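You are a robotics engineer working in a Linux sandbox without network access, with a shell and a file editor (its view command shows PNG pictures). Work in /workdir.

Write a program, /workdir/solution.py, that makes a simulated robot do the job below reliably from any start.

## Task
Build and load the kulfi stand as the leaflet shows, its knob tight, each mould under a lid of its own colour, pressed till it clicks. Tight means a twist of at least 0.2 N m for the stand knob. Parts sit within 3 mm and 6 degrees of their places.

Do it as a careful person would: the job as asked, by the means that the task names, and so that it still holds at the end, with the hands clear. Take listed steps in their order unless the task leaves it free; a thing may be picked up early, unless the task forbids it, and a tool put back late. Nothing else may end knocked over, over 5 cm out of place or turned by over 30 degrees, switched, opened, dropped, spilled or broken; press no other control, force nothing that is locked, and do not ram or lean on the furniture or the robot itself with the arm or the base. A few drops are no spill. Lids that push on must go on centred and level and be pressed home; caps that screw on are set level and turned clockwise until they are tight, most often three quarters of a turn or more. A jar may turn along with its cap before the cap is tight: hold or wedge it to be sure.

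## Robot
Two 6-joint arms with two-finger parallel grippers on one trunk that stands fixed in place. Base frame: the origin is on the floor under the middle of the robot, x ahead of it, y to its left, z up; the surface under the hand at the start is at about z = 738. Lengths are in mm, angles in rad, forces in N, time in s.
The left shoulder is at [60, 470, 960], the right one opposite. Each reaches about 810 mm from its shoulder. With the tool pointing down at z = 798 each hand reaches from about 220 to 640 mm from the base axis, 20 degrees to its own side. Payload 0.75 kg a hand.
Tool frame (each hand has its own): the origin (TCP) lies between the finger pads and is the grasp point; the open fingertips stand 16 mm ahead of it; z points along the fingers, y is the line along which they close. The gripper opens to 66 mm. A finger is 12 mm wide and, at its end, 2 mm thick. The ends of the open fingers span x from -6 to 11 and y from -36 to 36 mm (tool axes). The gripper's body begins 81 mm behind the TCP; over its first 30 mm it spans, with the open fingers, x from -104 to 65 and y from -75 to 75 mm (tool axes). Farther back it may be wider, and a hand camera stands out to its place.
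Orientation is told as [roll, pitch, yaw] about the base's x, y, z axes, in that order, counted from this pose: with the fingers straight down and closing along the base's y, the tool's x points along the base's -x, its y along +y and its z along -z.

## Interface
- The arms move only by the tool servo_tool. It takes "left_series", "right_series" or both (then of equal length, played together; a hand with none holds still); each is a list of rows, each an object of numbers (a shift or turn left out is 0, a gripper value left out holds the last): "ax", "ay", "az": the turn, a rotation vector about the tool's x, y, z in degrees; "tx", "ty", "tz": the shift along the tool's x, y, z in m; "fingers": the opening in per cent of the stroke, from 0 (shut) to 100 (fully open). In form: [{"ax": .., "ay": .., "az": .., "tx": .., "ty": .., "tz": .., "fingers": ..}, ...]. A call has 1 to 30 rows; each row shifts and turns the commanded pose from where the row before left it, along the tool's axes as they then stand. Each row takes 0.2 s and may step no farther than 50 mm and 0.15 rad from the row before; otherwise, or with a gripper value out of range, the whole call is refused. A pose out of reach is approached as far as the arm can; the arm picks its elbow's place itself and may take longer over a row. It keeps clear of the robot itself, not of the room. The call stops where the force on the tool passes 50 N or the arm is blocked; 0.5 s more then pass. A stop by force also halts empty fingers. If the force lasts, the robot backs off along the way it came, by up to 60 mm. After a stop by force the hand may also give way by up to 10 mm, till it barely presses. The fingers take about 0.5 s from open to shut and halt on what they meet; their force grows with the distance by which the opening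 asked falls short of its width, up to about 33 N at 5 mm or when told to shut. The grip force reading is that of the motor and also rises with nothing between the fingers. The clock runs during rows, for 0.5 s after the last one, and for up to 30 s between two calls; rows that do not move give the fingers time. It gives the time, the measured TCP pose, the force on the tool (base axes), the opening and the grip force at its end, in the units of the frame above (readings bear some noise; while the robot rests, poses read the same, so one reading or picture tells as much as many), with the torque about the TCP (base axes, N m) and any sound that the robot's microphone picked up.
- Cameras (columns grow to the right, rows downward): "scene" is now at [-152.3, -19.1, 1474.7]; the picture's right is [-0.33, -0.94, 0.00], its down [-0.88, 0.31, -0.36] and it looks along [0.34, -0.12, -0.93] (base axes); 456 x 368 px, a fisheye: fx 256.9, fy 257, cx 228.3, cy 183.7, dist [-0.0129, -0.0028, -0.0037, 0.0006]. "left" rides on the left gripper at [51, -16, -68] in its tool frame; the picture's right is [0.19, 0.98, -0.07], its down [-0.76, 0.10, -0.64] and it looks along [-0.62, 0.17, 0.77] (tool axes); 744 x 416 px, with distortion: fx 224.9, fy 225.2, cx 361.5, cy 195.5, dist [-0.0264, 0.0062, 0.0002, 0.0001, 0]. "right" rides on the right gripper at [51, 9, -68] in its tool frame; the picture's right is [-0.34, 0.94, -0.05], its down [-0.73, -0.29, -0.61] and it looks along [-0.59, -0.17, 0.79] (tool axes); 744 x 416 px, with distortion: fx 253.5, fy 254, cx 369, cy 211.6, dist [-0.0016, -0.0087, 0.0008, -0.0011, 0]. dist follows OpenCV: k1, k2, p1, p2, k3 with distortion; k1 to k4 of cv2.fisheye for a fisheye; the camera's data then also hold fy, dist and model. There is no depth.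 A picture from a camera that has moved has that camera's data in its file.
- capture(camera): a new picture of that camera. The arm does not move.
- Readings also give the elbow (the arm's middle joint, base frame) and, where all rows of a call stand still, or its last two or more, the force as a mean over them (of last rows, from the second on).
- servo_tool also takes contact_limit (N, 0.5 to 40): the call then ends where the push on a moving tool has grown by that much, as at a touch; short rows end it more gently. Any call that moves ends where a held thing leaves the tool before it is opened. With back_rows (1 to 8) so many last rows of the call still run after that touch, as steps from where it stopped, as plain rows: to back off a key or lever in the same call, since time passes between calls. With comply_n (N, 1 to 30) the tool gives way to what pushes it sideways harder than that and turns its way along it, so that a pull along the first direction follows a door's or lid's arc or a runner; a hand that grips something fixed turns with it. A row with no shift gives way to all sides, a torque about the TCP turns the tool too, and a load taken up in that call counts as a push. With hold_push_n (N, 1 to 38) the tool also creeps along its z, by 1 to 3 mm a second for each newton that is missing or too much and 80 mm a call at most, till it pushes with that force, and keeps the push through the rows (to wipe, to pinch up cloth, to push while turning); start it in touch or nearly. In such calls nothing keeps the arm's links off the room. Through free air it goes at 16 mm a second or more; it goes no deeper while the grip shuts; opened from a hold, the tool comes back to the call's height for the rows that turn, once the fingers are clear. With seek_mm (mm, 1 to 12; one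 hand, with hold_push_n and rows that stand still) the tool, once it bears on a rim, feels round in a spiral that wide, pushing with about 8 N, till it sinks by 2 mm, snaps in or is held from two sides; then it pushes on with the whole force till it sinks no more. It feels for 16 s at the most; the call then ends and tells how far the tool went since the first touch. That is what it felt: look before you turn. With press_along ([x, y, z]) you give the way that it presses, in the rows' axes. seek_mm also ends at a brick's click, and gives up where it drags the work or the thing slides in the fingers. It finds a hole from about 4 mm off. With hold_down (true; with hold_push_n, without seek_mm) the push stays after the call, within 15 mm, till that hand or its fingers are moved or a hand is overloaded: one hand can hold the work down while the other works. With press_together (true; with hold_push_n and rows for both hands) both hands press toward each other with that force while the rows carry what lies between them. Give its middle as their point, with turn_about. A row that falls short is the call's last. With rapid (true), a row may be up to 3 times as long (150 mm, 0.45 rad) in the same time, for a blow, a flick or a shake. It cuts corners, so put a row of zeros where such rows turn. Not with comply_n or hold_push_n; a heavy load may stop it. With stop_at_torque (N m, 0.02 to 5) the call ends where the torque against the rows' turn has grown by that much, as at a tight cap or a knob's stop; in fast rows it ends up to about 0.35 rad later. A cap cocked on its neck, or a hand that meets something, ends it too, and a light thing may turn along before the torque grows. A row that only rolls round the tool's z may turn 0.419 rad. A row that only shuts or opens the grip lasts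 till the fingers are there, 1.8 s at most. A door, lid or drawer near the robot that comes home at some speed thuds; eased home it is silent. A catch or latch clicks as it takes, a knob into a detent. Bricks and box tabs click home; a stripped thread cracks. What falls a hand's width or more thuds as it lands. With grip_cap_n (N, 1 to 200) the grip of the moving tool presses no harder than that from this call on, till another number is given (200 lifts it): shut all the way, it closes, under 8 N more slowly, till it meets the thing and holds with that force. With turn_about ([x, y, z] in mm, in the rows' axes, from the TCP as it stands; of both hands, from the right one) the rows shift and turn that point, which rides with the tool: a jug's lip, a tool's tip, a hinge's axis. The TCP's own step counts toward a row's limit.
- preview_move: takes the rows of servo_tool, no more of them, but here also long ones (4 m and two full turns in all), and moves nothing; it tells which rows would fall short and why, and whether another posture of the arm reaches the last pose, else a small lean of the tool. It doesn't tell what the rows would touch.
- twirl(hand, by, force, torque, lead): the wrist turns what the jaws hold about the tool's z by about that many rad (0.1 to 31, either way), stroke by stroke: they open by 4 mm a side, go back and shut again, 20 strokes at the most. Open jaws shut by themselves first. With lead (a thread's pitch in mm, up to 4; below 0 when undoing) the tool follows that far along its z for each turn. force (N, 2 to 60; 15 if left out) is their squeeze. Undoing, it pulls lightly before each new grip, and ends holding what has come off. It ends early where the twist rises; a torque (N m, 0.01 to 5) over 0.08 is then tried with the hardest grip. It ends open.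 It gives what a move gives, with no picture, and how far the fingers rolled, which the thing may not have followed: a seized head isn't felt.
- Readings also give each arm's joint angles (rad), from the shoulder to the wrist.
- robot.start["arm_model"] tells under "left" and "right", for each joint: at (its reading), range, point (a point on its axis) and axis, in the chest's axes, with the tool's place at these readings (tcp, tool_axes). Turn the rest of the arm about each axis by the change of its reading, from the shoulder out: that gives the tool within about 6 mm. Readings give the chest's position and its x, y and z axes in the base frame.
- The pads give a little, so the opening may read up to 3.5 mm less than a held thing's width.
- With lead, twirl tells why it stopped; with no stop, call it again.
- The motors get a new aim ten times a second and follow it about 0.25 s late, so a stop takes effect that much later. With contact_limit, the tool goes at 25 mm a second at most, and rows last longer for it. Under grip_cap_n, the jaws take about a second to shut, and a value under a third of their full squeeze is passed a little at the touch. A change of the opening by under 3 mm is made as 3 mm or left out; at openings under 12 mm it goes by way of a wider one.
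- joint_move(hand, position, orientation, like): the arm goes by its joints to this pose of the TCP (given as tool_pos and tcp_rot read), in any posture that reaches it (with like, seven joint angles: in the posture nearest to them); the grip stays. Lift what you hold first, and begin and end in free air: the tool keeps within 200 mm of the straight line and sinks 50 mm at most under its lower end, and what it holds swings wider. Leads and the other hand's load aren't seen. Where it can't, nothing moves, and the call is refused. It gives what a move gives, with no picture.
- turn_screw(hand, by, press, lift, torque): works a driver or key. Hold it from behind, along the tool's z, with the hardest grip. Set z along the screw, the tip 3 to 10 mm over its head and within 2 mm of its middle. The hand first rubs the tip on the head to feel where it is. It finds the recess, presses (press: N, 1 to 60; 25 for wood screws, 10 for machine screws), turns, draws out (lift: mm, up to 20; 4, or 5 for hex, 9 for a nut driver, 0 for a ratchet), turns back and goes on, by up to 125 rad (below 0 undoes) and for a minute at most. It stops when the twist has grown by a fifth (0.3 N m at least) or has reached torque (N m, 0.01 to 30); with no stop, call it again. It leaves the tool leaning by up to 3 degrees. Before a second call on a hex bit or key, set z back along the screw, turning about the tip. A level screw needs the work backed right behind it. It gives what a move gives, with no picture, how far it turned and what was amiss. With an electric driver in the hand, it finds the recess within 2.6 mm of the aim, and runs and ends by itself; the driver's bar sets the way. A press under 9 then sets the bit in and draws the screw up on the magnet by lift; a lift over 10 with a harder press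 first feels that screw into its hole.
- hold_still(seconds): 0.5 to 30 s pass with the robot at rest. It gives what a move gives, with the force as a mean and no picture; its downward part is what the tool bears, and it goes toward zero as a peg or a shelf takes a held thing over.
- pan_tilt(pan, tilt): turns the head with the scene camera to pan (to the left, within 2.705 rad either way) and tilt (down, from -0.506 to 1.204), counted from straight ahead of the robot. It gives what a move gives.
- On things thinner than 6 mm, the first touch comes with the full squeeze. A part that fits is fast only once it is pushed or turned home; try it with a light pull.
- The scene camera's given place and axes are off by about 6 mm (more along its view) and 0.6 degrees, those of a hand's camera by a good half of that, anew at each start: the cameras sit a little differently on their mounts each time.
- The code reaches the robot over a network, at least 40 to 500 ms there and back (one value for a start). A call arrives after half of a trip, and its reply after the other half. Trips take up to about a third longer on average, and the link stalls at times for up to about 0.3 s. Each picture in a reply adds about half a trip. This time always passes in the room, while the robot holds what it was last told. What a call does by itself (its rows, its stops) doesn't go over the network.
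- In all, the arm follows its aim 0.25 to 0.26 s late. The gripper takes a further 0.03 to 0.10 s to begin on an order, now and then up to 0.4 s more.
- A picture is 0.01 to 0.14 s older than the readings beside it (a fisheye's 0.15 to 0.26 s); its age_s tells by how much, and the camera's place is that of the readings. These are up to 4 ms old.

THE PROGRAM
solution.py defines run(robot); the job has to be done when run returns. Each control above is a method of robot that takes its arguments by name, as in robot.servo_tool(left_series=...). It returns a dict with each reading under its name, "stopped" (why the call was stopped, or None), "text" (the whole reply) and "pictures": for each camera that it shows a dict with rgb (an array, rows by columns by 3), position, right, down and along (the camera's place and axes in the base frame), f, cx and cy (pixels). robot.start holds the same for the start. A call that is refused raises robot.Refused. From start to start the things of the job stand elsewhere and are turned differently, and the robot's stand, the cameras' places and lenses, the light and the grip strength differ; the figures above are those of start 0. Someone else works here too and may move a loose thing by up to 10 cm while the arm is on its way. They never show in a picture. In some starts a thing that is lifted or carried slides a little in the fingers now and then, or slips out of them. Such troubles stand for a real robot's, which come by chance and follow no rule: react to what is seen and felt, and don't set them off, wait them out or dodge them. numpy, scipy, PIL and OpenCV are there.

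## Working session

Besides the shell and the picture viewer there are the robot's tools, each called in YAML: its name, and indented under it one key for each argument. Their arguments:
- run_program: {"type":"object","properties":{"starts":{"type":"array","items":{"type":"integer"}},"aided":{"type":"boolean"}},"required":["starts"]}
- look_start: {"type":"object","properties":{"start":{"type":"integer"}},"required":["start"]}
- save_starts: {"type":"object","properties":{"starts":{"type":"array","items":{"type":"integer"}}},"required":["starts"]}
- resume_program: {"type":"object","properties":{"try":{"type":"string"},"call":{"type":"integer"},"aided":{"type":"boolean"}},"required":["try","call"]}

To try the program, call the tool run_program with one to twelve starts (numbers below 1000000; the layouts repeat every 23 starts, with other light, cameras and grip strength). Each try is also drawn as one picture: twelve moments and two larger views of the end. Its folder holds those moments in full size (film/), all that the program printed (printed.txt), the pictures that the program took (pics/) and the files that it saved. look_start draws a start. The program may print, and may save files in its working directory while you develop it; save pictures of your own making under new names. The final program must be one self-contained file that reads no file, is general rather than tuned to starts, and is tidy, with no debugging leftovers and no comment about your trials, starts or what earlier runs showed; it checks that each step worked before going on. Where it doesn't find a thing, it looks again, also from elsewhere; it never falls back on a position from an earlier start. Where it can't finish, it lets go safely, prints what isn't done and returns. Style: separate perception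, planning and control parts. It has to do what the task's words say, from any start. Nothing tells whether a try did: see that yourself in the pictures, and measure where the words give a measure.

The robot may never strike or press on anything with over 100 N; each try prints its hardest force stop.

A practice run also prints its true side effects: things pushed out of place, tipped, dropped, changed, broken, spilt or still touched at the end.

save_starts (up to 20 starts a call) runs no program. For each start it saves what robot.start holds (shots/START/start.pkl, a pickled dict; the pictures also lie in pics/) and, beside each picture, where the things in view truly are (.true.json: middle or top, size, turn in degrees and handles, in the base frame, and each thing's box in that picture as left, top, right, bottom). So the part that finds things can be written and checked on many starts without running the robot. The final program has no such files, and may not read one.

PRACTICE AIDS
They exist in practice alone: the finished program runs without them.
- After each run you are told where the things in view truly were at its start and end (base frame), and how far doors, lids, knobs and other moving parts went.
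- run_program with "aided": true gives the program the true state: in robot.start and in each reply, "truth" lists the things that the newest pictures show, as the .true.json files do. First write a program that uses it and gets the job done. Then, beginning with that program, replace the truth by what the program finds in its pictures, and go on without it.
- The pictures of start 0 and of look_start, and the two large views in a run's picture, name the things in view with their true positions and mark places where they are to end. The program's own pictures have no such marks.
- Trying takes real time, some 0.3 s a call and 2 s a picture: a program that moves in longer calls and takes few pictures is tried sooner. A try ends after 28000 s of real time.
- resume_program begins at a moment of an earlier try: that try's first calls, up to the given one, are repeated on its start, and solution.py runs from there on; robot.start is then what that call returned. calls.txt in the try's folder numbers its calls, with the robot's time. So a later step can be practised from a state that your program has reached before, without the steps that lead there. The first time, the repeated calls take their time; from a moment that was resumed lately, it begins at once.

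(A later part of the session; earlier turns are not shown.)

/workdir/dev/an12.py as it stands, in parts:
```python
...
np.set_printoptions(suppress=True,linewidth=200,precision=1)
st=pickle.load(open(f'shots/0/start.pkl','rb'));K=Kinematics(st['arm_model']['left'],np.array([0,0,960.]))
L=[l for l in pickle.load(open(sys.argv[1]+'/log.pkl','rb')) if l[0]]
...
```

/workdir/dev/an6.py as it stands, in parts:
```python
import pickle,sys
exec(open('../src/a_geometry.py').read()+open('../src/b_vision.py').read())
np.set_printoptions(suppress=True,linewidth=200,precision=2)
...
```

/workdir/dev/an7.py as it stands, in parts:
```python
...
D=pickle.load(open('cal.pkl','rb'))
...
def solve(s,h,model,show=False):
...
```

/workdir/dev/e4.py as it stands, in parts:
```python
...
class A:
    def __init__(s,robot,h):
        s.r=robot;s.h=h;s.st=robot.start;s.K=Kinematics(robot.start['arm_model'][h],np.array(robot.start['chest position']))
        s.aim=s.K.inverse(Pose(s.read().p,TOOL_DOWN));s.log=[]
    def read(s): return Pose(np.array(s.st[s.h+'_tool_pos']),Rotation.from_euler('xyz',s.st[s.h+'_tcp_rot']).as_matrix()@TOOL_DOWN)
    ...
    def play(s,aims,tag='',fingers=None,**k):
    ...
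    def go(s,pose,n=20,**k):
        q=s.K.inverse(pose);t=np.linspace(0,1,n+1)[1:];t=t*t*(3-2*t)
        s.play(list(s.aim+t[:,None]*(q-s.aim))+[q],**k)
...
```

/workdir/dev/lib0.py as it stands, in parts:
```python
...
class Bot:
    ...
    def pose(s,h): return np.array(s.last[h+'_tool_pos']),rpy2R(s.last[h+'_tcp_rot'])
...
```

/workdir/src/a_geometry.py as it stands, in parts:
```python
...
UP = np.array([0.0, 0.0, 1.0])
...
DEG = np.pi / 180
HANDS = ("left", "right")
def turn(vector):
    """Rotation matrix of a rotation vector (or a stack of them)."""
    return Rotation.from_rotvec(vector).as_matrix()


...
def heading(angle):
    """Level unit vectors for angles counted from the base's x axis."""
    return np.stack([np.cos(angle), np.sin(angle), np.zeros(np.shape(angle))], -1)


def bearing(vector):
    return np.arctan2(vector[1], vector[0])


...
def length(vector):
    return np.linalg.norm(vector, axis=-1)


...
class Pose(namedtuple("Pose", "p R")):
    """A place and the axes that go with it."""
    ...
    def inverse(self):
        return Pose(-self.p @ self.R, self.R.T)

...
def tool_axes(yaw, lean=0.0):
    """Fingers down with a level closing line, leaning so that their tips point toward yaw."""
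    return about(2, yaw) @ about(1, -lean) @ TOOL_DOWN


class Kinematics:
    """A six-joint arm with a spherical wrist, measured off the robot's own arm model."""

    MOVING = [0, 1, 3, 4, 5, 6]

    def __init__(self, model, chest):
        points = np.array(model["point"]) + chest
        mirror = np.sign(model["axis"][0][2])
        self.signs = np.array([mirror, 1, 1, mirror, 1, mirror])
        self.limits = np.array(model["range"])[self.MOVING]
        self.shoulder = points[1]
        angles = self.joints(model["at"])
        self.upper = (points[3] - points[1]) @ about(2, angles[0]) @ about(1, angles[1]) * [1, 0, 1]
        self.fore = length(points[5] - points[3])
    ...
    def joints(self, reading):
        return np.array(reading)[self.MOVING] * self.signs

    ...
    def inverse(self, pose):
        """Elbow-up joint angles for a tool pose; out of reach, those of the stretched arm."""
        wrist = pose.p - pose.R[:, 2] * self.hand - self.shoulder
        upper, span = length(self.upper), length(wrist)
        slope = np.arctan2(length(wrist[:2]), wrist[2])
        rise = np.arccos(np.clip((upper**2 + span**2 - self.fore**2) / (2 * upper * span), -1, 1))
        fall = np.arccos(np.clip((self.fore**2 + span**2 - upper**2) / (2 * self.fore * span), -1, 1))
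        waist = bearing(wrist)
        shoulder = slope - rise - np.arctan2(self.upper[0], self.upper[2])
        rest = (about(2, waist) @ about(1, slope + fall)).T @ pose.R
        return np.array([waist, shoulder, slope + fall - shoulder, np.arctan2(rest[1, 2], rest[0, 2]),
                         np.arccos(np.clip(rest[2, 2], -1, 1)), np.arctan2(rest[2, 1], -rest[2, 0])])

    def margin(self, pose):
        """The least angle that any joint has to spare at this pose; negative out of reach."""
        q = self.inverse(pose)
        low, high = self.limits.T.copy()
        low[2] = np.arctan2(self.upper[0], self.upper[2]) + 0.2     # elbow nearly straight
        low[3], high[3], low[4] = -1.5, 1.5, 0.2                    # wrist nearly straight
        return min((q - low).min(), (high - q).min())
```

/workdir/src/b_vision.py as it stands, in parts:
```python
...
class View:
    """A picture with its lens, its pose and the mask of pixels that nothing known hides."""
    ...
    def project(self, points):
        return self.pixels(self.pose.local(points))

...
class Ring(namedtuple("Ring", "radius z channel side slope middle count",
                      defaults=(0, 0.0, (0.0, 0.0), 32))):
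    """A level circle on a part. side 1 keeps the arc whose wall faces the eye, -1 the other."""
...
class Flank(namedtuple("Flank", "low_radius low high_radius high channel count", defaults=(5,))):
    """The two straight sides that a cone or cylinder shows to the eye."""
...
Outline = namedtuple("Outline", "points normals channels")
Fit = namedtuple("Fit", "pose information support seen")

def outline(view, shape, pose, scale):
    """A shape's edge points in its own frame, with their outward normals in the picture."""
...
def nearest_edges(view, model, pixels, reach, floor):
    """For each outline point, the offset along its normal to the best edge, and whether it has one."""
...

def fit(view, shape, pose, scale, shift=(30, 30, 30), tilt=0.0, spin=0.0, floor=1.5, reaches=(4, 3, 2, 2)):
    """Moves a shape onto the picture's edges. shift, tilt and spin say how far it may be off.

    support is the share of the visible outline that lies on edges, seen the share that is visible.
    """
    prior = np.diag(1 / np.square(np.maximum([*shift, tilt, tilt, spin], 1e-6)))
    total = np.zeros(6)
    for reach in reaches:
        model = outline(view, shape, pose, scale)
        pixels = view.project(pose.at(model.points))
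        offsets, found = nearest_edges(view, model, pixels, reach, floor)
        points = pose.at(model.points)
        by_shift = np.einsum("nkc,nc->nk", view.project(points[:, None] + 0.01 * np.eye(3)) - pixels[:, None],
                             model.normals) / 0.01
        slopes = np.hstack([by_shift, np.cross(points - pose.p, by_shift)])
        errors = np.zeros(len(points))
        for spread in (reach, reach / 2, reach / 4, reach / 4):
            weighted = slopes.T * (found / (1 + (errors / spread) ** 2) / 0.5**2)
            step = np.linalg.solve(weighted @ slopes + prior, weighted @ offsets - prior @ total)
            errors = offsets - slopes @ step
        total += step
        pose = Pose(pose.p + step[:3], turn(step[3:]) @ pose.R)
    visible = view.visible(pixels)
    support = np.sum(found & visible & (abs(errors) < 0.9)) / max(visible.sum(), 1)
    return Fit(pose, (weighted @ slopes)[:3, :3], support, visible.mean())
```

View /workdir/v/a.png

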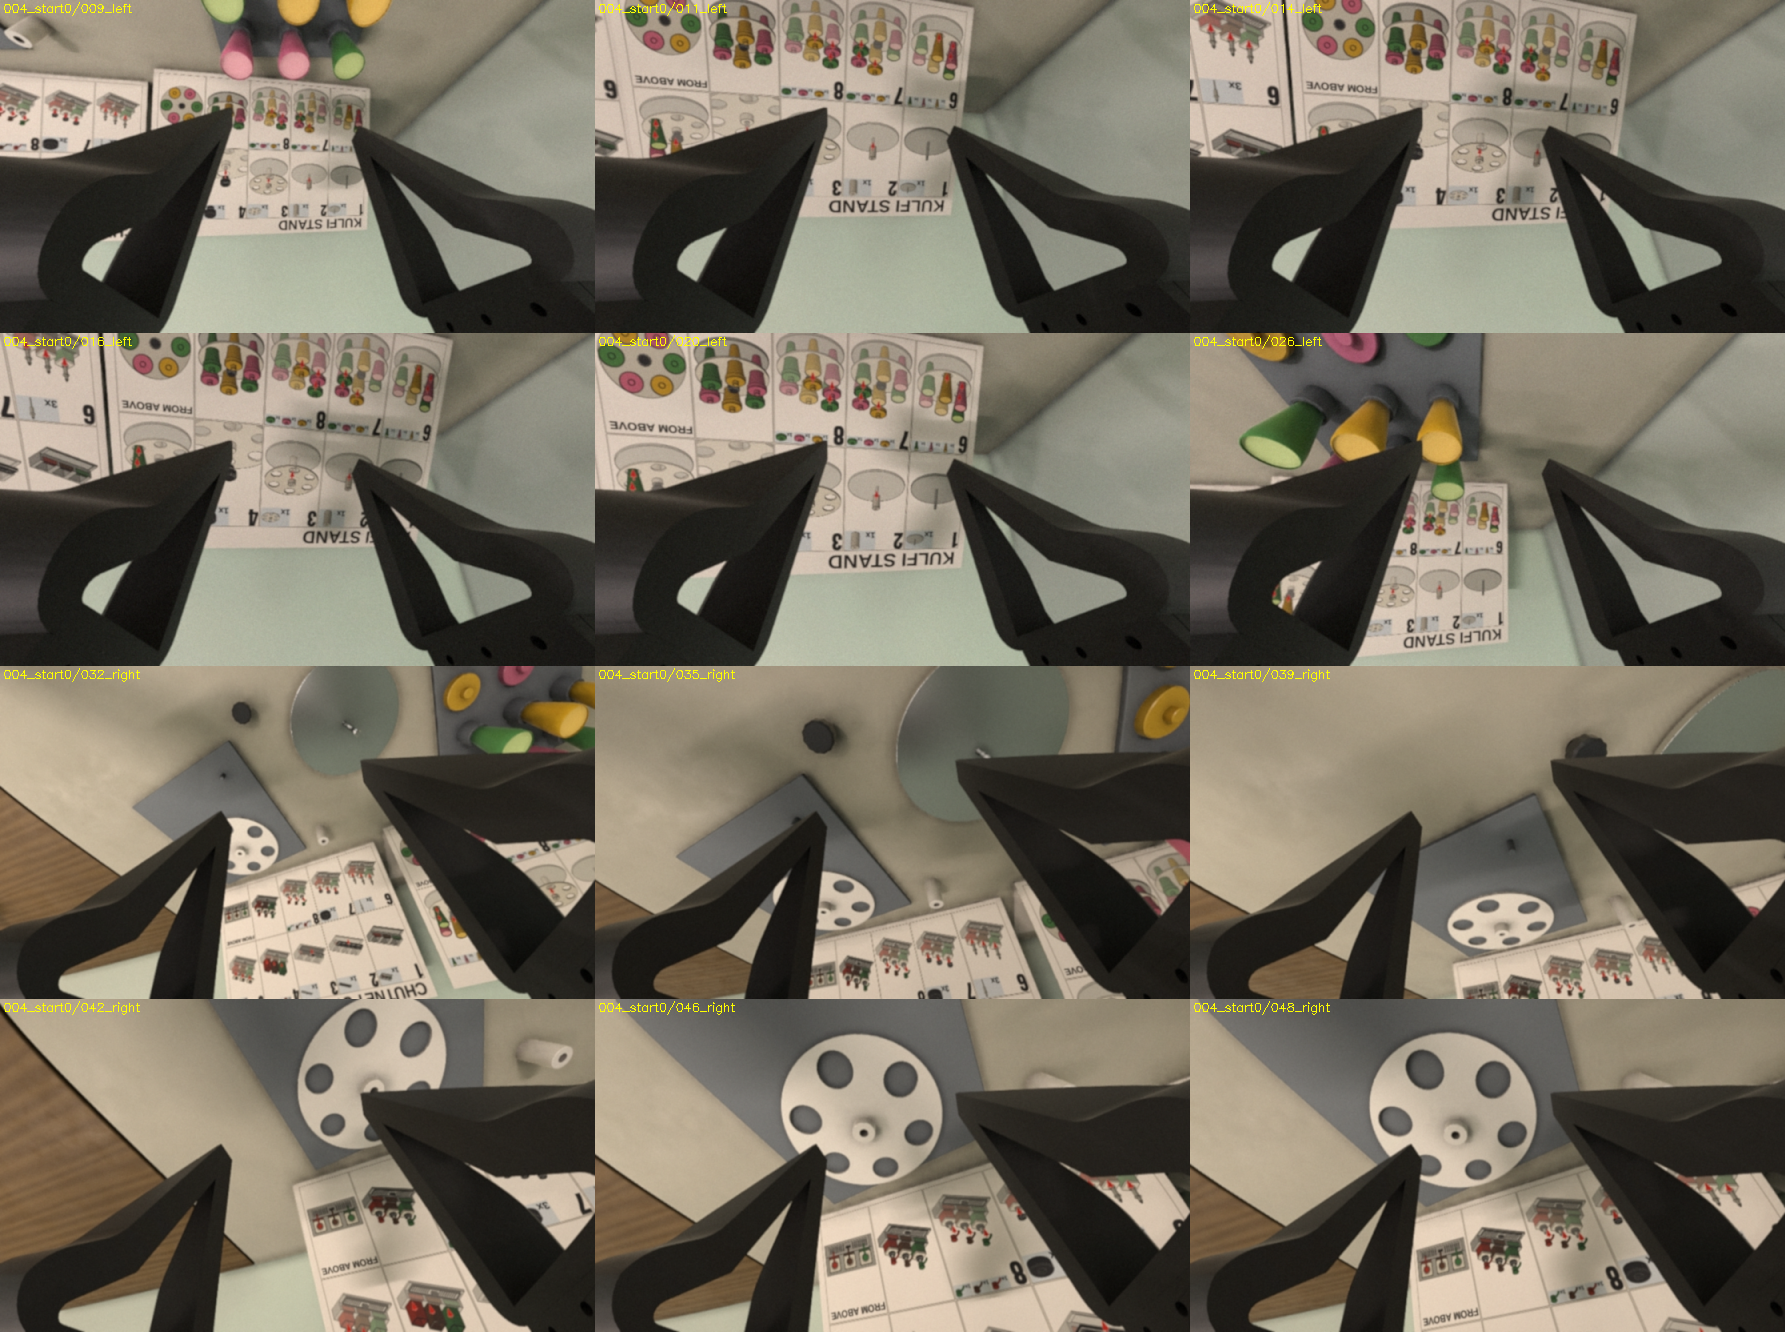

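```bash
cd /workdir/dev && cat > an13.py <<'E'
import an7,io,contextlib
from an7 import *
old=an7.setup
for mode in ('joints','tool','cam','mean2'):
    def setup(s,h):
        K,recs,Q2,mount,sd=old(s,h)
        Q=np.array([K.joints(r['state'][h+'_joint angles']) for r in recs]);Q1=np.array([K.inverse(Pose(*r['tool'])) for r in recs])
        if mode=='joints': sys.stderr.write(str([np.std(Q1-Q,0)*1e3,np.mean(Q1-Q,0)*1e3,np.std(Q2-Q,0)*1e3,np.std(Q2-Q1,0)*1e3])+'\n')
        return K,recs,dict(joints=Q,tool=Q1,cam=Q2,mean2=(Q+Q1)/2)[mode],mount,sd
    an7.setup=setup;out=[]
    for s in D:
      for h in HANDS:
        with contextlib.redirect_stdout(io.StringIO()): r=an7.solve(s,h,'op')
        out.append('%.3f/%.2f'%(np.median(r['e']),np.percentile(r['e'],85)))
    print(mode,*out)
print(D[0][3]['state'],D[0][3]['cam'])
E
python an13.py; python - <<'E'
import pickle,numpy as np
np.set_printoptions(suppress=True,linewidth=200,precision=1)
L=pickle.load(open('/workdir/runs/008_start0/log.pkl','rb'))
for t,a,q,f,s in L:
    if t in('q2','q3'): print(t,(q-a)*1e3,np.round(q*1e3,1),f)
E
```

```text
joints 0.495/0.95 0.471/0.78 0.539/1.07 0.546/1.03 0.466/0.99 0.558/0.93
tool 0.316/0.76 0.214/0.43 0.395/0.84 0.253/0.54 0.293/0.67 0.208/0.40
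cam 0.240/0.53 0.148/0.24 0.310/0.80 0.162/0.29 0.219/0.44 0.161/0.27
mean2 0.331/0.79 0.270/0.47 0.429/0.85 0.289/0.64 0.332/0.73 0.328/0.55
{'stopped': None, 'time': 18.4, 'left_tool_pos': [513.9, 173.0, 929.5], 'left_tcp_rot': [-0.08, 0.012, -1.541], 'left_contact_force': [-19.5, 11.3, -3.4], 'left_mean force': [-15.58, 9.14, -2.72], 'left_moment': [-0.04, -0.22, 0.0], 'left_finger_gap': 66.0, 'left_finger_force': 0.0, 'left_joint angles': [0.567, 0.803, 0.0, 0.759, 0.033, 1.655, -0.974], 'left_elbow': [276.9, 332.1, 1126.0], 'right_tool_pos': [297.6, -538.7, 1015.3], 'right_tcp_rot': [0.025, 0.009, -0.002], 'right_contact_force': [0.9, 1.1, -3.2], 'right_mean force': [-0.08, 0.79, -2.35], 'right_moment': [-0.05, 0.09, -0.02], 'right_finger_gap': 66.0, 'right_finger_force': 0.0, 'right_joint angles': [-0.298, -0.347, 0.0, 2.075, 0.021, 1.428, -0.302], 'right_elbow': [16.0, -457.0, 1262.0], "left joints allow a turn about the tool's z of": [2.094, -4.014], 'chest position': [0.1, 0.1, 959.9], 'chest axes': [[1.0, 0.0, 0.0], [0.0, 1.0, 0.0], [0.0, 0.0, 1.0]], 'head pan, tilt': [0.051, 0.801]} (array([501.6, 222.4, 999.8]), array([[ 1. ,  0.2,  0.1],
       [ 0.2, -0.8, -0.6],
       [-0. ,  0.6, -0.8]]))
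q2 [  3.8 -10.1  16.3   3.    4.9   2.2] [-1023.4   753.9  1396.1     3.   1012.7   -25. ] [-7.6, 11.7, 2.5, -0.18, -0.16, -0.01]
q2 [  4.  -12.1  17.6   3.9   3.6   1.9] [-1023.3   761.9  1397.4     3.9  1011.4   -25.4] [-7.7, 11.2, 3.0, -0.22, -0.13, 0.01]
q2 [ 3.6 -9.9 15.5  3.6  4.5  1.7] [-1023.6   774.1  1395.3     3.6  1012.3   -25.5] [-7.9, 11.6, 3.3, -0.21, -0.13, -0.01]
q2 [  3.1 -11.2  16.3   4.5   3.    0.7] [-1024.2   782.8  1396.1     4.5  1010.8   -26.6] [-7.0, 10.7, 2.6, -0.25, -0.16, -0.03]
q2 [ 3.2 -8.5  9.2  4.2  7.4  1. ] [-1024.    795.5  1389.      4.2  1015.2   -26.2] [-7.5, 11.6, 4.0, -0.22, -0.17, 0.04]
q2 [  3.1 -17.6   7.5   4.2   9.2   0.9] [-1024.1   796.4  1387.3     4.2  1017.    -26.3] [-7.2, 11.6, 9.2, -0.2, -0.15, 0.0]
q2 [  3.  -28.4   9.3   4.3   6.1   0.8] [-1024.3   795.6  1389.1     4.3  1013.9   -26.5] [0.1, -0.7, 15.3, 0.34, 0.25, 0.07]
q2 [  2.6 -37.    7.    5.3   9.1  -0.2] [-1024.6   797.1  1386.8     5.3  1016.9   -27.4] [0.1, 0.4, 16.7, 0.29, 0.21, 0.04]
q2 [  2.7 -47.2   7.5   5.4   8.9  -0.1] [-1024.5   796.8  1387.3     5.4  1016.7   -27.3] [-7.2, 10.4, 22.4, -0.06, 0.01, 0.03]
q3 [  2.6 -46.8   2.    5.3   8.9  -0.2] [-1024.6   797.3  1386.8     5.3  1016.7   -27.4] [1.5, -3.7, 24.4, 0.34, 0.22, 0.0]
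q3 [  2.7 -47.   -2.5   5.4   8.7  -0.1] [-1024.5   797.   1387.3     5.4  1016.5   -27.3] [-1.8, 1.3, 22.9, -0.09, 0.03, 0.01]
q3 [  2.6 -46.8  -8.    5.3   8.9  -0.2] [-1024.6   797.3  1386.8     5.3  1016.7   -27.4] [5.2, -8.8, 25.7, 0.29, 0.19, 0.0]
q3 [  2.6 -46.8 -13.    5.3   8.9  -0.2] [-1024.6   797.3  1386.8     5.3  1016.7   -27.4] [5.8, -10.6, 26.7, 0.29, 0.1, -0.01]
q3 [  3.1 -49.4 -12.8   4.3   2.3   0.8] [-1024.2   794.6  1392.      4.3  1010.1   -26.4] [7.0, -12.5, 26.0, 0.18, 0.17, -0.02]
q3 [  3.  -51.6 -13.5   4.4  -2.8   0.6] [-1024.3   792.4  1396.3     4.4  1005.    -26.6] [9.5, -15.6, 26.0, 0.18, 0.08, 0.03]
q3 [  3.  -51.6  -8.5   4.4  -2.8   0.6] [-1024.3   792.4  1396.3     4.4  1005.    -26.6] [3.3, -6.7, 25.1, -0.22, -0.17, 0.0]
q3 [  3.  -50.6  -5.8   4.4   0.6   0.7] [-1024.2   793.4  1393.9     4.4  1008.3   -26.5] [-2.4, 2.3, 22.9, -0.24, -0.24, -0.02]
q3 [  2.2 -51.2   0.3   6.7  -0.9  -1.4] [-1025.1   792.9  1395.1     6.7  1006.8   -28.6] [-0.8, 0.9, 22.1, 0.12, -0.08, 0.02]
q3 [  2.2 -49.4   1.8   6.6   3.8  -1.3] [-1025.    794.6  1391.6     6.6  1011.6   -28.5] [-5.7, 6.8, 20.4, -0.19, -0.24, -0.04]
q3 [  3.1 -47.8   3.7   4.4   7.2   2.8] [-1024.2   796.2  1388.5     4.4  1015.    -24.5] [-1.7, 2.1, 21.9, 0.31, 0.08, -0.03]
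q3 [  3.1 -46.6   6.3   4.3  10.4   2.8] [-1024.2   797.4  1386.1     4.3  1018.2   -24.4] [-7.9, 10.7, 21.4, -0.11, -0.14, -0.03]
q3 [  3.1 -42.8   4.1   4.2  18.8   3. ] [-1024.2   801.2  1378.9     4.2  1026.5   -24.3] [-9.1, 13.8, 22.5, -0.14, -0.06, -0.08]
q3 [  3.1 -42.8   9.1   4.2  18.8   3. ] [-1024.2   801.2  1378.9     4.2  1026.5   -24.3] [-9.9, 15.0, 23.6, -0.02, 0.0, -0.04]
q3 [  3.1 -42.8   4.1   4.2  18.8   3. ] [-1024.2   801.2  1378.9     4.2  1026.5   -24.3] [-4.1, 5.7, 23.4, 0.36, 0.21, 0.01]
q3 [  3.5 -42.8  -0.9   3.   18.7   4. ] [-1023.8   801.2  1378.9     3.   1026.5   -23.3] [-2.2, 1.8, 26.7, 0.2, -0.05, -0.03]
q3 [  3.1 -42.8  -5.9   4.2  18.8   3. ] [-1024.2   801.2  1378.9     4.2  1026.5   -24.3] [1.1, -2.1, 26.9, 0.19, 0.11, 0.01]
q3 [  3.  -48.2  -0.2   4.4   5.5   2.7] [-1024.2   795.8  1389.6     4.4  1013.3   -24.5] [-2.3, 2.3, 25.1, -0.19, -0.03, -0.01][array([0.8, 1. , 1.4, 1.1, 1.3, 1.4]), array([ 0.1, -0.4,  0.7,  0. , -1.2, -0.8]), array([0.8, 0.8, 1.6, 1.2, 1.5, 1.5]), array([0.6, 1. , 1.8, 1.2, 1.7, 1.5])]
[array([0.8, 0.9, 1.1, 1.6, 1.2, 1.8]), array([-0.1, -0.2,  0. ,  0.1, -0.4,  0.9]), array([0.9, 0.8, 1.1, 1.2, 1.3, 1.1]), array([0.7, 0.8, 1.4, 1.6, 1.4, 1.7])]
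[array([0.7, 0.8, 1. , 1.1, 1. , 1.3]), array([-0. , -0.1,  0.4,  0.3, -0.7, -1.1]), array([0.7, 0.9, 1.1, 0.9, 1.3, 1.1]), array([0.7, 0.7, 1.2, 1.5, 1.4, 1.6])]
[array([0.7, 0.6, 1.1, 1.4, 1.1, 1.6]), array([ 0.1, -0. ,  0.5,  0. , -0.6,  1. ]), array([0.7, 0.8, 1.4, 1.3, 1.2, 1.3]), array([0.5, 0.9, 1.7, 2. , 1.7, 2. ])]
[array([0.8, 0.7, 0.8, 1.2, 1.1, 1.2]), array([ 0.1, -0.2, -0.2, -0.1, -0.3, -0.8]), array([0.8, 0.9, 1. , 1. , 1.2, 1. ]), array([0.6, 0.9, 1.1, 1.4, 1.3, 1.3])]
[array([0.7, 0.8, 1.1, 1.5, 1.2, 1.5]), array([ 0.2, -0.3,  0.5, -0.4, -0.5,  1.1]), array([0.8, 1. , 1.1, 1.3, 1.2, 1.2]), array([0.6, 0.9, 1.5, 1.4, 1.5, 1.8])]
```

```bash
cd /workdir
cat > mk.sh <<'E'
#!/bin/bash
cd /workdir; cat src/*.py "$@" > solution.py
E
chmod +x mk.sh
cat > dev/e5.py <<'E'
import pickle
exec(open('/workdir/dev/e4.py').read().split('def run')[0]) if False else None
E
sed '/^def run/,$d' dev/e4.py > dev/e5.py; cat >> dev/e5.py <<'E'
def run(robot):
    f=open('out.txt','w');np.set_printoptions(suppress=True,linewidth=200,precision=1)
    half=np.array([2,19.5,6,1.8,1.6,1.2])/1e3
    for h,sg in (('right',-1),('left',1)):
        a=A(robot,h);st=robot.start
        p=st[h+'_tool_pos']
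        a.st=robot.joint_move(hand=h,position=p,orientation=[0,0,0],like=st[h+'_joint angles'])
        print(a.st['text'][:300],(a.q()-a.aim)*1e3,file=f)
        for P,yaw,lean in (((330,30,900),-sg,0),((330,30,900),-sg,.6),((330,30,900),0,0),((450,sg*300,930),0,0),((450,sg*300,930),1,0),((450,sg*300,930),-1,0),((620,sg*250,930),-sg*.3,.6),((300,sg*400,930),0,0)):
            P=Pose(np.array(P,float),tool_axes(yaw,lean));a.go(P);q=a.aim.copy();L=[]
            for d in (1,-1):
                a.play([q-d*.06]*2+[q-d*k*.01 for k in (4,3,2,1,0,0)]);L.append(a.q()-q)
            print(h,P.p,yaw,lean,'bias',(L[0]+L[1])*500,'half',(L[1]-L[0])*500,file=f)
    f.close()
E
cat src/a_geometry.py dev/e5.py > solution.py
```

```text
(no output)
```

run_program:
  starts: [0,7]
  aided: true

```text
start 0: the program ran to its end; ended at 163 s after 50 calls; force stops 0; side effects: none; picture: runs/009_start0/film.png
truly, at the start (base frame, mm): kulfi stand base middle [482.0, 10.0, 777.0], turned -87.0 degrees; spacer tube middle [664.0, -79.0, 759.0], turned -166.0 degrees; mould holder disc middle [641.0, -256.0, 754.0], turned 1.0 degrees; pistachio kulfi mould middle [613.0, 345.0, 791.0], turned 40.0 degrees; rose kulfi mould middle [631.0, 204.0, 791.0], turned -66.0 degrees; mango kulfi mould middle [556.0, 266.0, 791.0], turned -63.0 degrees; pistachio kulfi mould middle [565.0, 196.0, 791.0], turned -18.0 degrees; rose kulfi mould middle [622.0, 274.0, 791.0], turned -121.0 degrees; mango kulfi mould middle [548.0, 336.0, 791.0], turned -171.0 degrees; stand knob middle [415.0, -123.0, 750.0], turned -39.0 degrees; green mould lid middle [406.0, 421.0, 748.0], turned -169.0 degrees; pink mould lid middle [496.0, 254.0, 755.0], turned 100.0 degrees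; yellow mould lid middle [503.0, 178.0, 755.0], turned 56.0 degrees; green mould lid middle [474.0, 319.0, 755.0], turned -90.0 degrees; pink mould lid middle [426.0, 256.0, 755.0], turned 102.0 degrees; yellow mould lid middle [441.0, 174.0, 755.0], turned -7.0 degrees
truly, at the end (base frame, mm): kulfi stand base middle [482.0, 10.0, 777.0], turned -87.0 degrees; spacer tube middle [664.0, -79.0, 759.0], turned -166.0 degrees; mould holder disc middle [641.0, -256.0, 754.0], turned 1.0 degrees; pistachio kulfi mould middle [613.0, 345.0, 791.0], turned 40.0 degrees; rose kulfi mould middle [631.0, 204.0, 791.0], turned -66.0 degrees; mango kulfi mould middle [556.0, 266.0, 791.0], turned -63.0 degrees; pistachio kulfi mould middle [565.0, 196.0, 791.0], turned -18.0 degrees; rose kulfi mould middle [622.0, 274.0, 791.0], turned -121.0 degrees; mango kulfi mould middle [548.0, 336.0, 791.0], turned -171.0 degrees; stand knob middle [415.0, -123.0, 750.0], turned -39.0 degrees; green mould lid middle [406.0, 421.0, 748.0], turned -169.0 degrees; pink mould lid middle [496.0, 254.0, 755.0], turned 100.0 degrees; yellow mould lid middle [503.0, 178.0, 755.0], turned 56.0 degrees; green mould lid middle [474.0, 319.0, 755.0], turned -90.0 degrees; pink mould lid middle [426.0, 256.0, 755.0], turned 102.0 degrees; yellow mould lid middle [441.0, 174.0, 755.0], turned -7.0 degrees

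start 7: the program ran to its end; ended at 174 s after 50 calls; force stops 0; side effects: none; picture: runs/009_start7/film.png
truly, at the start (base frame, mm): kulfi stand base middle [547.0, 27.0, 783.0], turned -102.0 degrees; spacer tube middle [615.0, -140.0, 771.0], turned -123.0 degrees; mould holder disc middle [611.0, -301.0, 757.0], turned 103.0 degrees; pistachio kulfi mould middle [690.0, 375.0, 799.0], turned -136.0 degrees; mango kulfi mould middle [606.0, 304.0, 799.0], turned 103.0 degrees; rose kulfi mould middle [671.0, 216.0, 799.0], turned 68.0 degrees; pistachio kulfi mould middle [597.0, 225.0, 799.0], turned -127.0 degrees; mango kulfi mould middle [616.0, 384.0, 799.0], turned -131.0 degrees; rose kulfi mould middle [680.0, 295.0, 799.0], turned -158.0 degrees; stand knob middle [429.0, -335.0, 761.0], turned 24.0 degrees; green mould lid middle [443.0, 417.0, 759.0], turned 39.0 degrees; yellow mould lid middle [527.0, 237.0, 759.0], turned -83.0 degrees; pink mould lid middle [524.0, 301.0, 759.0], turned -155.0 degrees; green mould lid middle [534.0, 389.0, 759.0], turned -86.0 degrees; yellow mould lid middle [442.0, 242.0, 759.0], turned 160.0 degrees; pink mould lid middle [457.0, 310.0, 759.0], turned 52.0 degrees
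truly, at the end (base frame, mm): kulfi stand base middle [547.0, 27.0, 783.0], turned -102.0 degrees; spacer tube middle [615.0, -140.0, 771.0], turned -123.0 degrees; mould holder disc middle [611.0, -301.0, 757.0], turned 103.0 degrees; pistachio kulfi mould middle [690.0, 375.0, 799.0], turned -136.0 degrees; mango kulfi mould middle [606.0, 304.0, 799.0], turned 103.0 degrees; rose kulfi mould middle [671.0, 216.0, 799.0], turned 68.0 degrees; pistachio kulfi mould middle [597.0, 225.0, 799.0], turned -127.0 degrees; mango kulfi mould middle [616.0, 384.0, 799.0], turned -131.0 degrees; rose kulfi mould middle [680.0, 295.0, 799.0], turned -158.0 degrees; stand knob middle [429.0, -335.0, 761.0], turned 24.0 degrees; green mould lid middle [443.0, 417.0, 759.0], turned 39.0 degrees; yellow mould lid middle [527.0, 237.0, 759.0], turned -83.0 degrees; pink mould lid middle [524.0, 301.0, 759.0], turned -155.0 degrees; green mould lid middle [534.0, 389.0, 759.0], turned -86.0 degrees; yellow mould lid middle [442.0, 242.0, 759.0], turned 160.0 degrees; pink mould lid middle [457.0, 310.0, 759.0], turned 52.0 degrees
```

```bash
cd /workdir && cat runs/009_start*/out.txt
```

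```text
time: 0.8
left_tool_pos: [380.3, 289.2, 1081.8]
left_tcp_rot: [0.007, 0.009, 0.0]
left_contact_force: [-2.8, 1.0, -2.0]
left_moment: [-0.08, 0.03, 0.01]
left_finger_gap: 66.0
left_finger_force: 0.1
left_joint angles: [0.515, 0.037, 0.0, 1.454, -0.002, 1.662, 0.513]
left_elbow: [121.9, 434.9, 1258.1] [ 0.  13.1 -6.5  1.7  9.6 -0.1]
right [330.  30. 900.] 1 0 bias [-0.7 30.2  5.3  0.5  2.1  0.7] half [ 3.3 22.7  4.4 -0.2  1.5  3.7]
right [330.  30. 900.] 1 0.6 bias [ -0.7  24.9   6.3   7.4   0.3 -10. ] half [ 2.3 22.4  3.8  4.6  5.6  2.1]
right [330.  30. 900.] 0 0 bias [-0.4 35.7  0.4  1.5  4.4  0. ] half [ 3.  23.4 -4.1  1.3  2.8  3.5]
right [ 450. -300.  930.] 0 0 bias [-0.5 22.3  4.2  0.9  0.4 -1.1] half [ 3.2 18.8  6.6  2.8  2.9  1.9]
right [ 450. -300.  930.] 1 0 bias [ 1.8 23.3  4.3 -1.4  0.8  2.2] half [ 2.4 19.2  4.4  3.3  5.4  5.1]
right [ 450. -300.  930.] -1 0 bias [ 0.7 23.8  4.6 -0.3 -0.1  3.7] half [ 2.3 20.6  4.8  1.8  3.2  4.5]
right [ 620. -250.  930.] 0.3 0.6 bias [ 1.5 27.6  5.1  0.3  1.9  3.9] half [ 2.3 21.8  4.5 -1.7  1.5  1.7]
right [ 300. -400.  930.] 0 0 bias [ 1.9 13.6  3.4 -1.1 -2.7  1.3] half [ 1.1 13.8  6.5  0.7  2.9  1.7]
time: 82.1
left_tool_pos: [380.1, 289.3, 1079.6]
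left_tcp_rot: [0.007, 0.009, 0.0]
left_contact_force: [2.6, -2.1, 4.4]
left_moment: [0.09, 0.22, -0.04]
left_finger_gap: 66.0
left_finger_force: 0.1
left_joint angles: [0.515, 0.037, 0.0, 1.461, -0.002, 1.655, 0.513]
left_elbow: [121.9, 434.9, 1258.1] [-0.4  5.5  0.9  1.7  4.8 -0.2]
left [330.  30. 900.] -1 0 bias [ 0.1 27.4  7.1  0.4  0.5  0.5] half [ 3.9 26.7  0.1  0.4  8.2  2.4]
left [330.  30. 900.] -1 0.6 bias [ 1.7 24.2  3.7 -5.4  2.  10.6] half [ 1.  20.9  5.5  5.6  2.7 -5.8]
left [330.  30. 900.] 0 0 bias [-0.6 27.7  4.7 -1.6  1.4 -2.8] half [ 2.9 25.3  0.8  2.8  5.2  3.7]
left [450. 300. 930.] 0 0 bias [ 1.  24.1  1.5  1.2  4.4  0.4] half [ 2.6 20.3  4.7  1.2  5.   1. ]
left [450. 300. 930.] 1 0 bias [ 2.2 26.7 -2.2 -3.   6.4  6.9] half [ 4.  20.1  6.   1.9  2.   5. ]
left [450. 300. 930.] -1 0 bias [-0.3 26.   2.   3.   4.9 -1.7] half [ 1.5 19.6  4.   4.2  0.3 -0.3]
left [620. 250. 930.] -0.3 0.6 bias [ 1.2 28.6  7.3 -2.4  1.   1.2] half [ 2.8 21.7  6.9  4.  -1.2 -0.4]
left [300. 400. 930.] 0 0 bias [ 2.3 12.4  5.7 -2.6 -2.7  4.5] half [ 3.9 12.6  8.5  0.6  2.5  2.8]
time: 0.9
left_tool_pos: [325.2, 263.6, 1070.4]
left_tcp_rot: [0.005, 0.009, 0.0]
left_contact_force: [2.4, -2.1, 3.7]
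left_moment: [0.2, 0.3, -0.01]
left_finger_gap: 65.9
left_finger_force: 0.1
left_joint angles: [0.661, -0.07, 0.0, 1.618, 0.002, 1.604, 0.66]
left_elbow: [90.0, 445.9, 1262.8]
right [-0.9 11.9  3.1  1.3 -1.6 -3.1]
right [330.  30. 900.] 1 0 bias [-1.  26.7 13.   3.  -1.8 -0.1] half [ 2.  23.6  6.   2.6  3.4  2.8]
right [330.  30. 900.] 1 0.6 bias [ 0.3 26.3  3.6 -1.2  4.9  0.7] half [ 2.6 19.7  8.7  1.5  3.2  0.2]
right [330.  30. 900.] 0 0 bias [-0.  30.5  4.8 -0.8  2.9 -1.5] half [ 4.1 21.5 10.8 -0.2  0.5  0.6]
right [ 450. -300.  930.] 0 0 bias [ 0.4 22.8  3.7 -1.1  0.7  2.5] half [ 3.  20.6  4.9  4.   5.1  3.3]
right [ 450. -300.  930.] 1 0 bias [ 1.6 20.9  6.9  0.4 -2.4  0.8] half [ 2.8 18.2  8.3  1.   1.8 -0.2]
right [ 450. -300.  930.] -1 0 bias [ 1.1 23.6  0.5 -1.3  2.5  0.3] half [ 2.3 21.1  3.6  3.3  6.7  0.1]
right [ 620. -250.  930.] 0.3 0.6 bias [ 0.2 29.7  4.9 -0.   1.  -3.1] half [ 4.5 20.  10.6 -4.2  0.4  7.7]
right [ 300. -400.  930.] 0 0 bias [ 1.1 11.9  5.9 -1.8 -2.2  4.3] half [ 2.9 13.6  8.7  3.9  3.3  1.5]
time: 88.1
left_tool_pos: [325.7, 263.6, 1069.5]
left_tcp_rot: [0.007, 0.007, 0.0]
left_contact_force: [2.4, -1.7, 7.4]
left_moment: [0.19, 0.33, -0.03]
left_finger_gap: 65.9
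left_finger_force: 0.2
left_joint angles: [0.661, -0.07, 0.0, 1.621, 0.0, 1.6, 0.66]
left_elbow: [90.0, 445.9, 1262.8]
right_ [ 0.2  7.7 -5.7  1.2  7.8  0.2]
left [330.  30. 900.] -1 0 bias [-0.7 26.2  7.   0.5 -0.2  0.2] half [ 2.6 19.8  9.7  0.5  3.4  3.5]
left [330.  30. 900.] -1 0.6 bias [ 0.5 23.5  4.2 -2.7  3.7  4.3] half [ 4.  18.4  8.9 -4.6  3.1  7.2]
left [330.  30. 900.] 0 0 bias [-0.6 25.5  7.1 -0.8 -0.4 -2. ] half [ 2.1 22.5  5.8  4.8  5.2  1.4]
left [450. 300. 930.] 0 0 bias [-1.3 23.6  3.5  2.3  3.3 -1.7] half [ 3.6 18.   8.7  1.5  5.5  5.5]
left [450. 300. 930.] 1 0 bias [ 0.5 23.2  4.6 -0.9 -0.3  4.9] half [ 3.6 18.9  8.6  1.7  2.7  4.1]
left [450. 300. 930.] -1 0 bias [-0.4 23.1  5.8  1.5 -0.1  3.1] half [ 2.7 21.6  2.2  1.8 10.6  4.2]
left [620. 250. 930.] -0.3 0.6 bias [-0.4 28.3  5.2 -4.3  3.8  7.2] half [ 2.9 22.8  5.8  3.6  9.4  3.9]
left [300. 400. 930.] 0 0 bias [-2.7 12.6  5.9  1.1  0.1 -1.5] half [ 5.1 16.   5.2  1.1  7.7  3.3]
```

```bash
cd /workdir
python - <<'E'
import re
s=open('src/a_geometry.py').read()
s=s.replace('''        """Elbow-up joint angles for a tool pose; out of reach, those of the stretched arm."""
        wrist = pose.p - pose.R[:, 2] * self.hand - self.shoulder
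        upper, span = length(self.upper), length(wrist)
''','''        """Elbow-up joint angles for a tool pose; out of reach, those of the stretched arm."""
        wrist = pose.p - pose.R[:, 2] * self.hand - self.shoulder
        upper = length(self.upper)
        span = min(length(wrist), (upper + self.fore) * np.cos(0.9 * self.LEAST_BEND / 2))
''')
s=s.replace('''    MOVING = [0, 1, 3, 4, 5, 6]
''','''    MOVING = [0, 1, 3, 4, 5, 6]
    LEAST_BEND = 0.35       # of the elbow and of the wrist
''')
s=s.replace('''        low[2] = np.arctan2(self.upper[0], self.upper[2]) + 0.2     # elbow nearly straight
        low[3], high[3], low[4] = -1.5, 1.5, 0.2                    # wrist nearly straight
''','''        low[2] = np.arctan2(self.upper[0], self.upper[2]) + self.LEAST_BEND
        low[3], high[3], low[4] = -1.5, 1.5, self.LEAST_BEND
''').replace("low, high = self.limits.T.copy()","low, high = (self.limits + [0.08, -0.08]).T")
open('src/a_geometry.py','w').write(s)
exec(s)
import pickle
st=pickle.load(open('shots/0/start.pkl','rb'))
K=Kinematics(st['arm_model']['right'],np.array([0,0,960.]));print(K.limits)
np.set_printoptions(suppress=True,linewidth=200,precision=2)
for P in ((664,-79,785),(613,-3,790),(669,-220,765),(691,-168,845),(690,-375,850),(691,-168,950),(590,19,800),(335,30,800),(335,30,840)):
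    yaw=bearing(np.subtract(P,K.shoulder))
    print(P,*['%d:%.2f(q5 %.2f)'%(l,K.margin(Pose(np.array(P,float),tool_axes(yaw,l*DEG))),K.inverse(Pose(np.array(P,float),tool_axes(yaw,l*DEG)))[4]) for l in (20,30,35,40,45,50,60)])
E
```

```text
[[-3.05433  3.05433]
 [-1.81514  1.22173]
 [ 0.03491  3.10669]
 [-3.05433  3.05433]
 [-1.8326   2.19911]
 [-3.05433  3.05433]]
(664, -79, 785) 20:-0.06(q5 1.08) 30:-0.08(q5 0.89) 35:-0.10(q5 0.78) 40:-0.05(q5 0.62) 45:0.00(q5 0.43) 50:-0.09(q5 0.26) 60:-1.64(q5 0.04)
(613, -3, 790) 20:-0.05(q5 1.09) 30:-0.07(q5 0.89) 35:-0.09(q5 0.79) 40:-0.08(q5 0.66) 45:-0.01(q5 0.46) 50:-0.06(q5 0.29) 60:-1.64(q5 0.02)
(669, -220, 765) 20:-0.02(q5 0.98) 30:0.12(q5 0.61) 35:0.09(q5 0.44) 40:-0.06(q5 0.29) 45:-0.21(q5 0.14) 50:-1.64(q5 0.01) 60:-1.64(q5 0.29)
(691, -168, 845) 20:-0.03(q5 1.18) 30:-0.03(q5 0.98) 35:0.10(q5 0.79) 40:0.16(q5 0.60) 45:0.08(q5 0.43) 50:-0.08(q5 0.27) 60:-1.64(q5 0.03)
(690, -375, 850) 20:0.22(q5 1.03) 30:0.34(q5 0.69) 35:0.19(q5 0.54) 40:0.03(q5 0.38) 45:-0.12(q5 0.23) 50:-0.27(q5 0.08) 60:-1.64(q5 0.20)
(691, -168, 950) 20:-0.03(q5 1.34) 30:-0.03(q5 1.15) 35:-0.03(q5 1.06) 40:0.13(q5 0.88) 45:0.31(q5 0.68) 50:0.16(q5 0.51) 60:-0.15(q5 0.20)
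(590, 19, 800) 20:-0.03(q5 1.11) 30:-0.06(q5 0.91) 35:-0.07(q5 0.81) 40:-0.04(q5 0.65) 45:0.02(q5 0.46) 50:-0.06(q5 0.29) 60:-1.64(q5 0.02)
(335, 30, 800) 20:0.33(q5 0.68) 30:0.04(q5 0.39) 35:-0.11(q5 0.24) 40:-0.25(q5 0.10) 45:-1.64(q5 0.05) 50:-1.64(q5 0.20) 60:-1.64(q5 0.48)
(335, 30, 840) 20:0.42(q5 0.77) 30:0.13(q5 0.48) 35:-0.02(q5 0.33) 40:-0.16(q5 0.19) 45:-0.31(q5 0.04) 50:-1.64(q5 0.10) 60:-1.64(q5 0.39)
```

```bash
cd /workdir && python - <<'E'
s=open('src/b_vision.py').read()
i=s.index('def fit(')
s=s[:i]+'''def fit(views, shape, pose, scale, shift=(30, 30, 30), tilt=0.0, spin=0.0, pivot=0.0, floor=1.5,
        reaches=(4, 3, 2, 2)):
    """Moves a shape onto the edges in some pictures.

    shift, tilt and spin say how far it may be off; it turns about its axis' point at height pivot.
    support is the share of the visible outline that lies on edges, seen the share that is visible.
    """
    prior = np.diag(1 / np.square(np.maximum([*shift, tilt, tilt, spin, SIZE_DOUBT], 1e-6)))
    total = np.zeros(7)
    for reach in reaches:
        centre = pose.at(pivot * scale * UP)
        rows = []
        for view in views:
            model = outline(view, shape, pose, scale * (1 + total[6]))
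            points = pose.at(model.points - total[6] * pivot * scale * UP)
            pixels = view.project(points)
            moved = view.project(points[:, None] + 0.01 * np.eye(3)) - pixels[:, None]
            by_shift = np.einsum("nkc,nc->nk", moved, model.normals) / 0.01
            arms = points - centre
            slopes = np.column_stack([by_shift, np.cross(arms, by_shift), np.sum(arms * by_shift, axis=1)])
            rows.append((slopes, view.visible(pixels), *nearest_edges(view, model, pixels, reach, floor)))
        slopes, visible, offsets, found = (np.concatenate(column) for column in zip(*rows))
        errors = np.zeros(len(offsets))
        for spread in (reach, reach / 2, reach / 4, reach / 4):
            weighted = slopes.T * (found / (1 + (errors / spread) ** 2) / 0.5**2)
            step = np.linalg.solve(weighted @ slopes + prior, weighted @ offsets - prior @ total)
            errors = offsets - slopes @ step
        total += step
        rotation = turn(step[3:6])
        pose = Pose(centre + step[:3] + rotation @ (pose.p - centre), rotation @ pose.R)
    return Fit(pose, np.sum(found & visible & (abs(errors) < 0.9)) / max(visible.sum(), 1), visible.mean())


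'''
s=s.replace('Fit = namedtuple("Fit", "pose information support seen")','Fit = namedtuple("Fit", "pose support seen")\nSIZE_DOUBT = 0.004')
open('src/b_vision.py','w').write(s)
E
cat > src/c_parts.py <<'E'
# ----------------------------------------------------------------------------------------------
# Perception: the parts
# ----------------------------------------------------------------------------------------------

HOLE_RING = 58.6
HOLE_PLACES = HOLE_RING * heading(np.arange(6) * np.pi / 3)


def drum(radius, low, high, channel, count=32):
    """The silhouette of a cylinder that is seen from above."""
    return [Ring(radius, high, channel, -1, count=count), Ring(radius, low, channel, 1, count=count),
            Flank(radius, low, radius, high, channel, int(np.ceil(count * (high - low) / radius / 12)))]


def hole_edges(middle, channel="dark", count=20):
    return [Ring(15.7, z, channel, side, middle=middle[:2], count=count) for z, side in ((3, 1), (0, -1))]


# profile: (radius, height) from the foot up; focus: height of the edges that place it best;
# grip: (radius, height) where the pads take it. "own" stands for the part's colour.
Kind = namedtuple("Kind", "name profile focus grip edges")
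BASE = Kind("base", [(80.7, 0), (80.7, 7), (3.7, 7), (3.7, 79)], 7, (3.7, 58),
            drum(80.7, 0, 7, "any", 64) + [Flank(3.7, 12, 3.7, 76, "any", 8)])
TUBE = Kind("tube", [(10.3, 0), (10.3, 42)], 42, (10.3, 30),
            drum(10.3, 0, 42, "any", 24) + [Ring(4, 42, "dark", count=24)])
DISC = Kind("disc", [(81.2, 0), (81.2, 3), (11.3, 3), (11.3, 16.7)], 3, (11.3, 9),
            [Ring(81.2, 3, "light", count=64)] + [edge for place in HOLE_PLACES for edge in hole_edges(place)])
KNOB = Kind("knob", [(8.5, 0), (8.5, 10), (13.2, 10), (13.2, 24.5)], 18, (12.8, 15), drum(12.8, 10, 24.5, "dark"))
MOULD = Kind("mould", [(9, 0), (12.5, 30), (16, 60), (20, 92)], 91, (18.5, 80),
             [Ring(18, 90.7, "own fill"), Flank(13, 35, 19, 86, "own", 8)])
LID = Kind("lid", [(22.7, 0), (22.7, 11), (6.3, 11), (6.3, 20)], 5, (6.3, 15), drum(22.7, 0, 10.5, "own"))


class Part:
    """One part of the kit and where it is believed to be; its origin is the middle of its foot."""

    def __init__(self, kind, colour=None):
        self.kind, self.colour = kind, colour
        self.edges = [edge._replace(channel=edge.channel.replace("own", colour or "")) for edge in kind.edges]
        self.pose = None
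        self.scale = 1.06

    def __str__(self):
        return f"{self.colour or ''} {self.kind.name}".strip()

    def at(self, height):
        """The point on the part's axis at a height of its profile."""
        return self.pose.at(height * self.scale * UP)

    def surface(self):
        """Points on the part's surface, in its own frame."""
        around = heading(np.arange(12) * np.pi / 6)
        return self.scale * np.concatenate([around * radius + UP * z for radius, z in self.kind.profile])


E
cat > src/e_planning.py <<'E'
# ----------------------------------------------------------------------------------------------
# Planning: free room, viewpoints, grasps and routes
# ----------------------------------------------------------------------------------------------

OPEN = 66.0
CAMERA = np.array([51.0, 0.0, -70.0])

# Sections of a finger in the tool frame: z, the span in x, the span in y beyond the opening.
FINGER = [(16, (-2, 7), (0, 3)), (8, (-5, 10), (0, 6)), (0, (-8, 12), (1, 9)), (-16, (-13, 15), (3, 16)),
          (-36, (-20, 20), (5, 24)), (-58, (-22, 25), (5, 30))]

# Boxes round the gripper's rail, its camera, the housing behind it and the wrist: spans in x, y, z.
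HAND_BOXES = [((-35, 35), (-75, 75), (-111, -81)), ((35, 68), (-35, 35), (-111, -58)),
              ((-104, -35), (-35, 35), (-125, -85)), ((-40, 40), (-40, 40), (-230, -140))]
HAND_BODY = np.concatenate([list(itertools.product(*(np.linspace(*span, 3) for span in box))) for box in HAND_BOXES])


def finger_points(gap, side):
    return np.array([(x, side * (gap / 2 + y), z) for z, xs, ys in FINGER for x in xs for y in ys], float)


def hand_points(gap):
    return np.concatenate([finger_points(gap, -1), finger_points(gap, 1), HAND_BODY])


def viewpoint(target, yaw, lean, distance, gaze=20 * DEG):
    """The tool pose that shows a target at some distance, by the angle gaze off the fingers' way."""
    axes = tool_axes(yaw, lean)
    return Pose(target - axes @ (CAMERA + distance * np.array([-np.sin(gaze), 0, np.cos(gaze)])), axes)


E
cat > src/f_control.py <<'E'
E
python - <<'E'
import pickle,cv2,numpy as np
exec(open('/workdir/src/a_geometry.py').read()+open('/workdir/src/b_vision.py').read())
ims=[]
for s in (0,3,8,11):
    d=pickle.load(open(f'/workdir/shots/{s}/start.pkl','rb'));v=View(d['pictures']['scene'])
    im=cv2.resize(v.rgb.astype(np.uint8),None,fx=2,fy=2,interpolation=cv2.INTER_CUBIC)
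    for z,col in((740,(255,0,0)),(833,(0,255,0))):
        for x in (180,220):
            for y in range(-600,601,40): cv2.circle(im,tuple((v.project(np.array([x,y,z]))*2+.5).astype(int).tolist()),1,col,-1)
        for y in (-470,470): cv2.circle(im,tuple((v.project(np.array([60,y,z]))*2+.5).astype(int).tolist()),4,col,-1)
    ims.append(im[:600])
cv2.imwrite('/workdir/v/a.png',np.vstack([np.hstack(ims[:2]),np.hstack(ims[2:])])[...,::-1])
E
```

```text
(no output)
```

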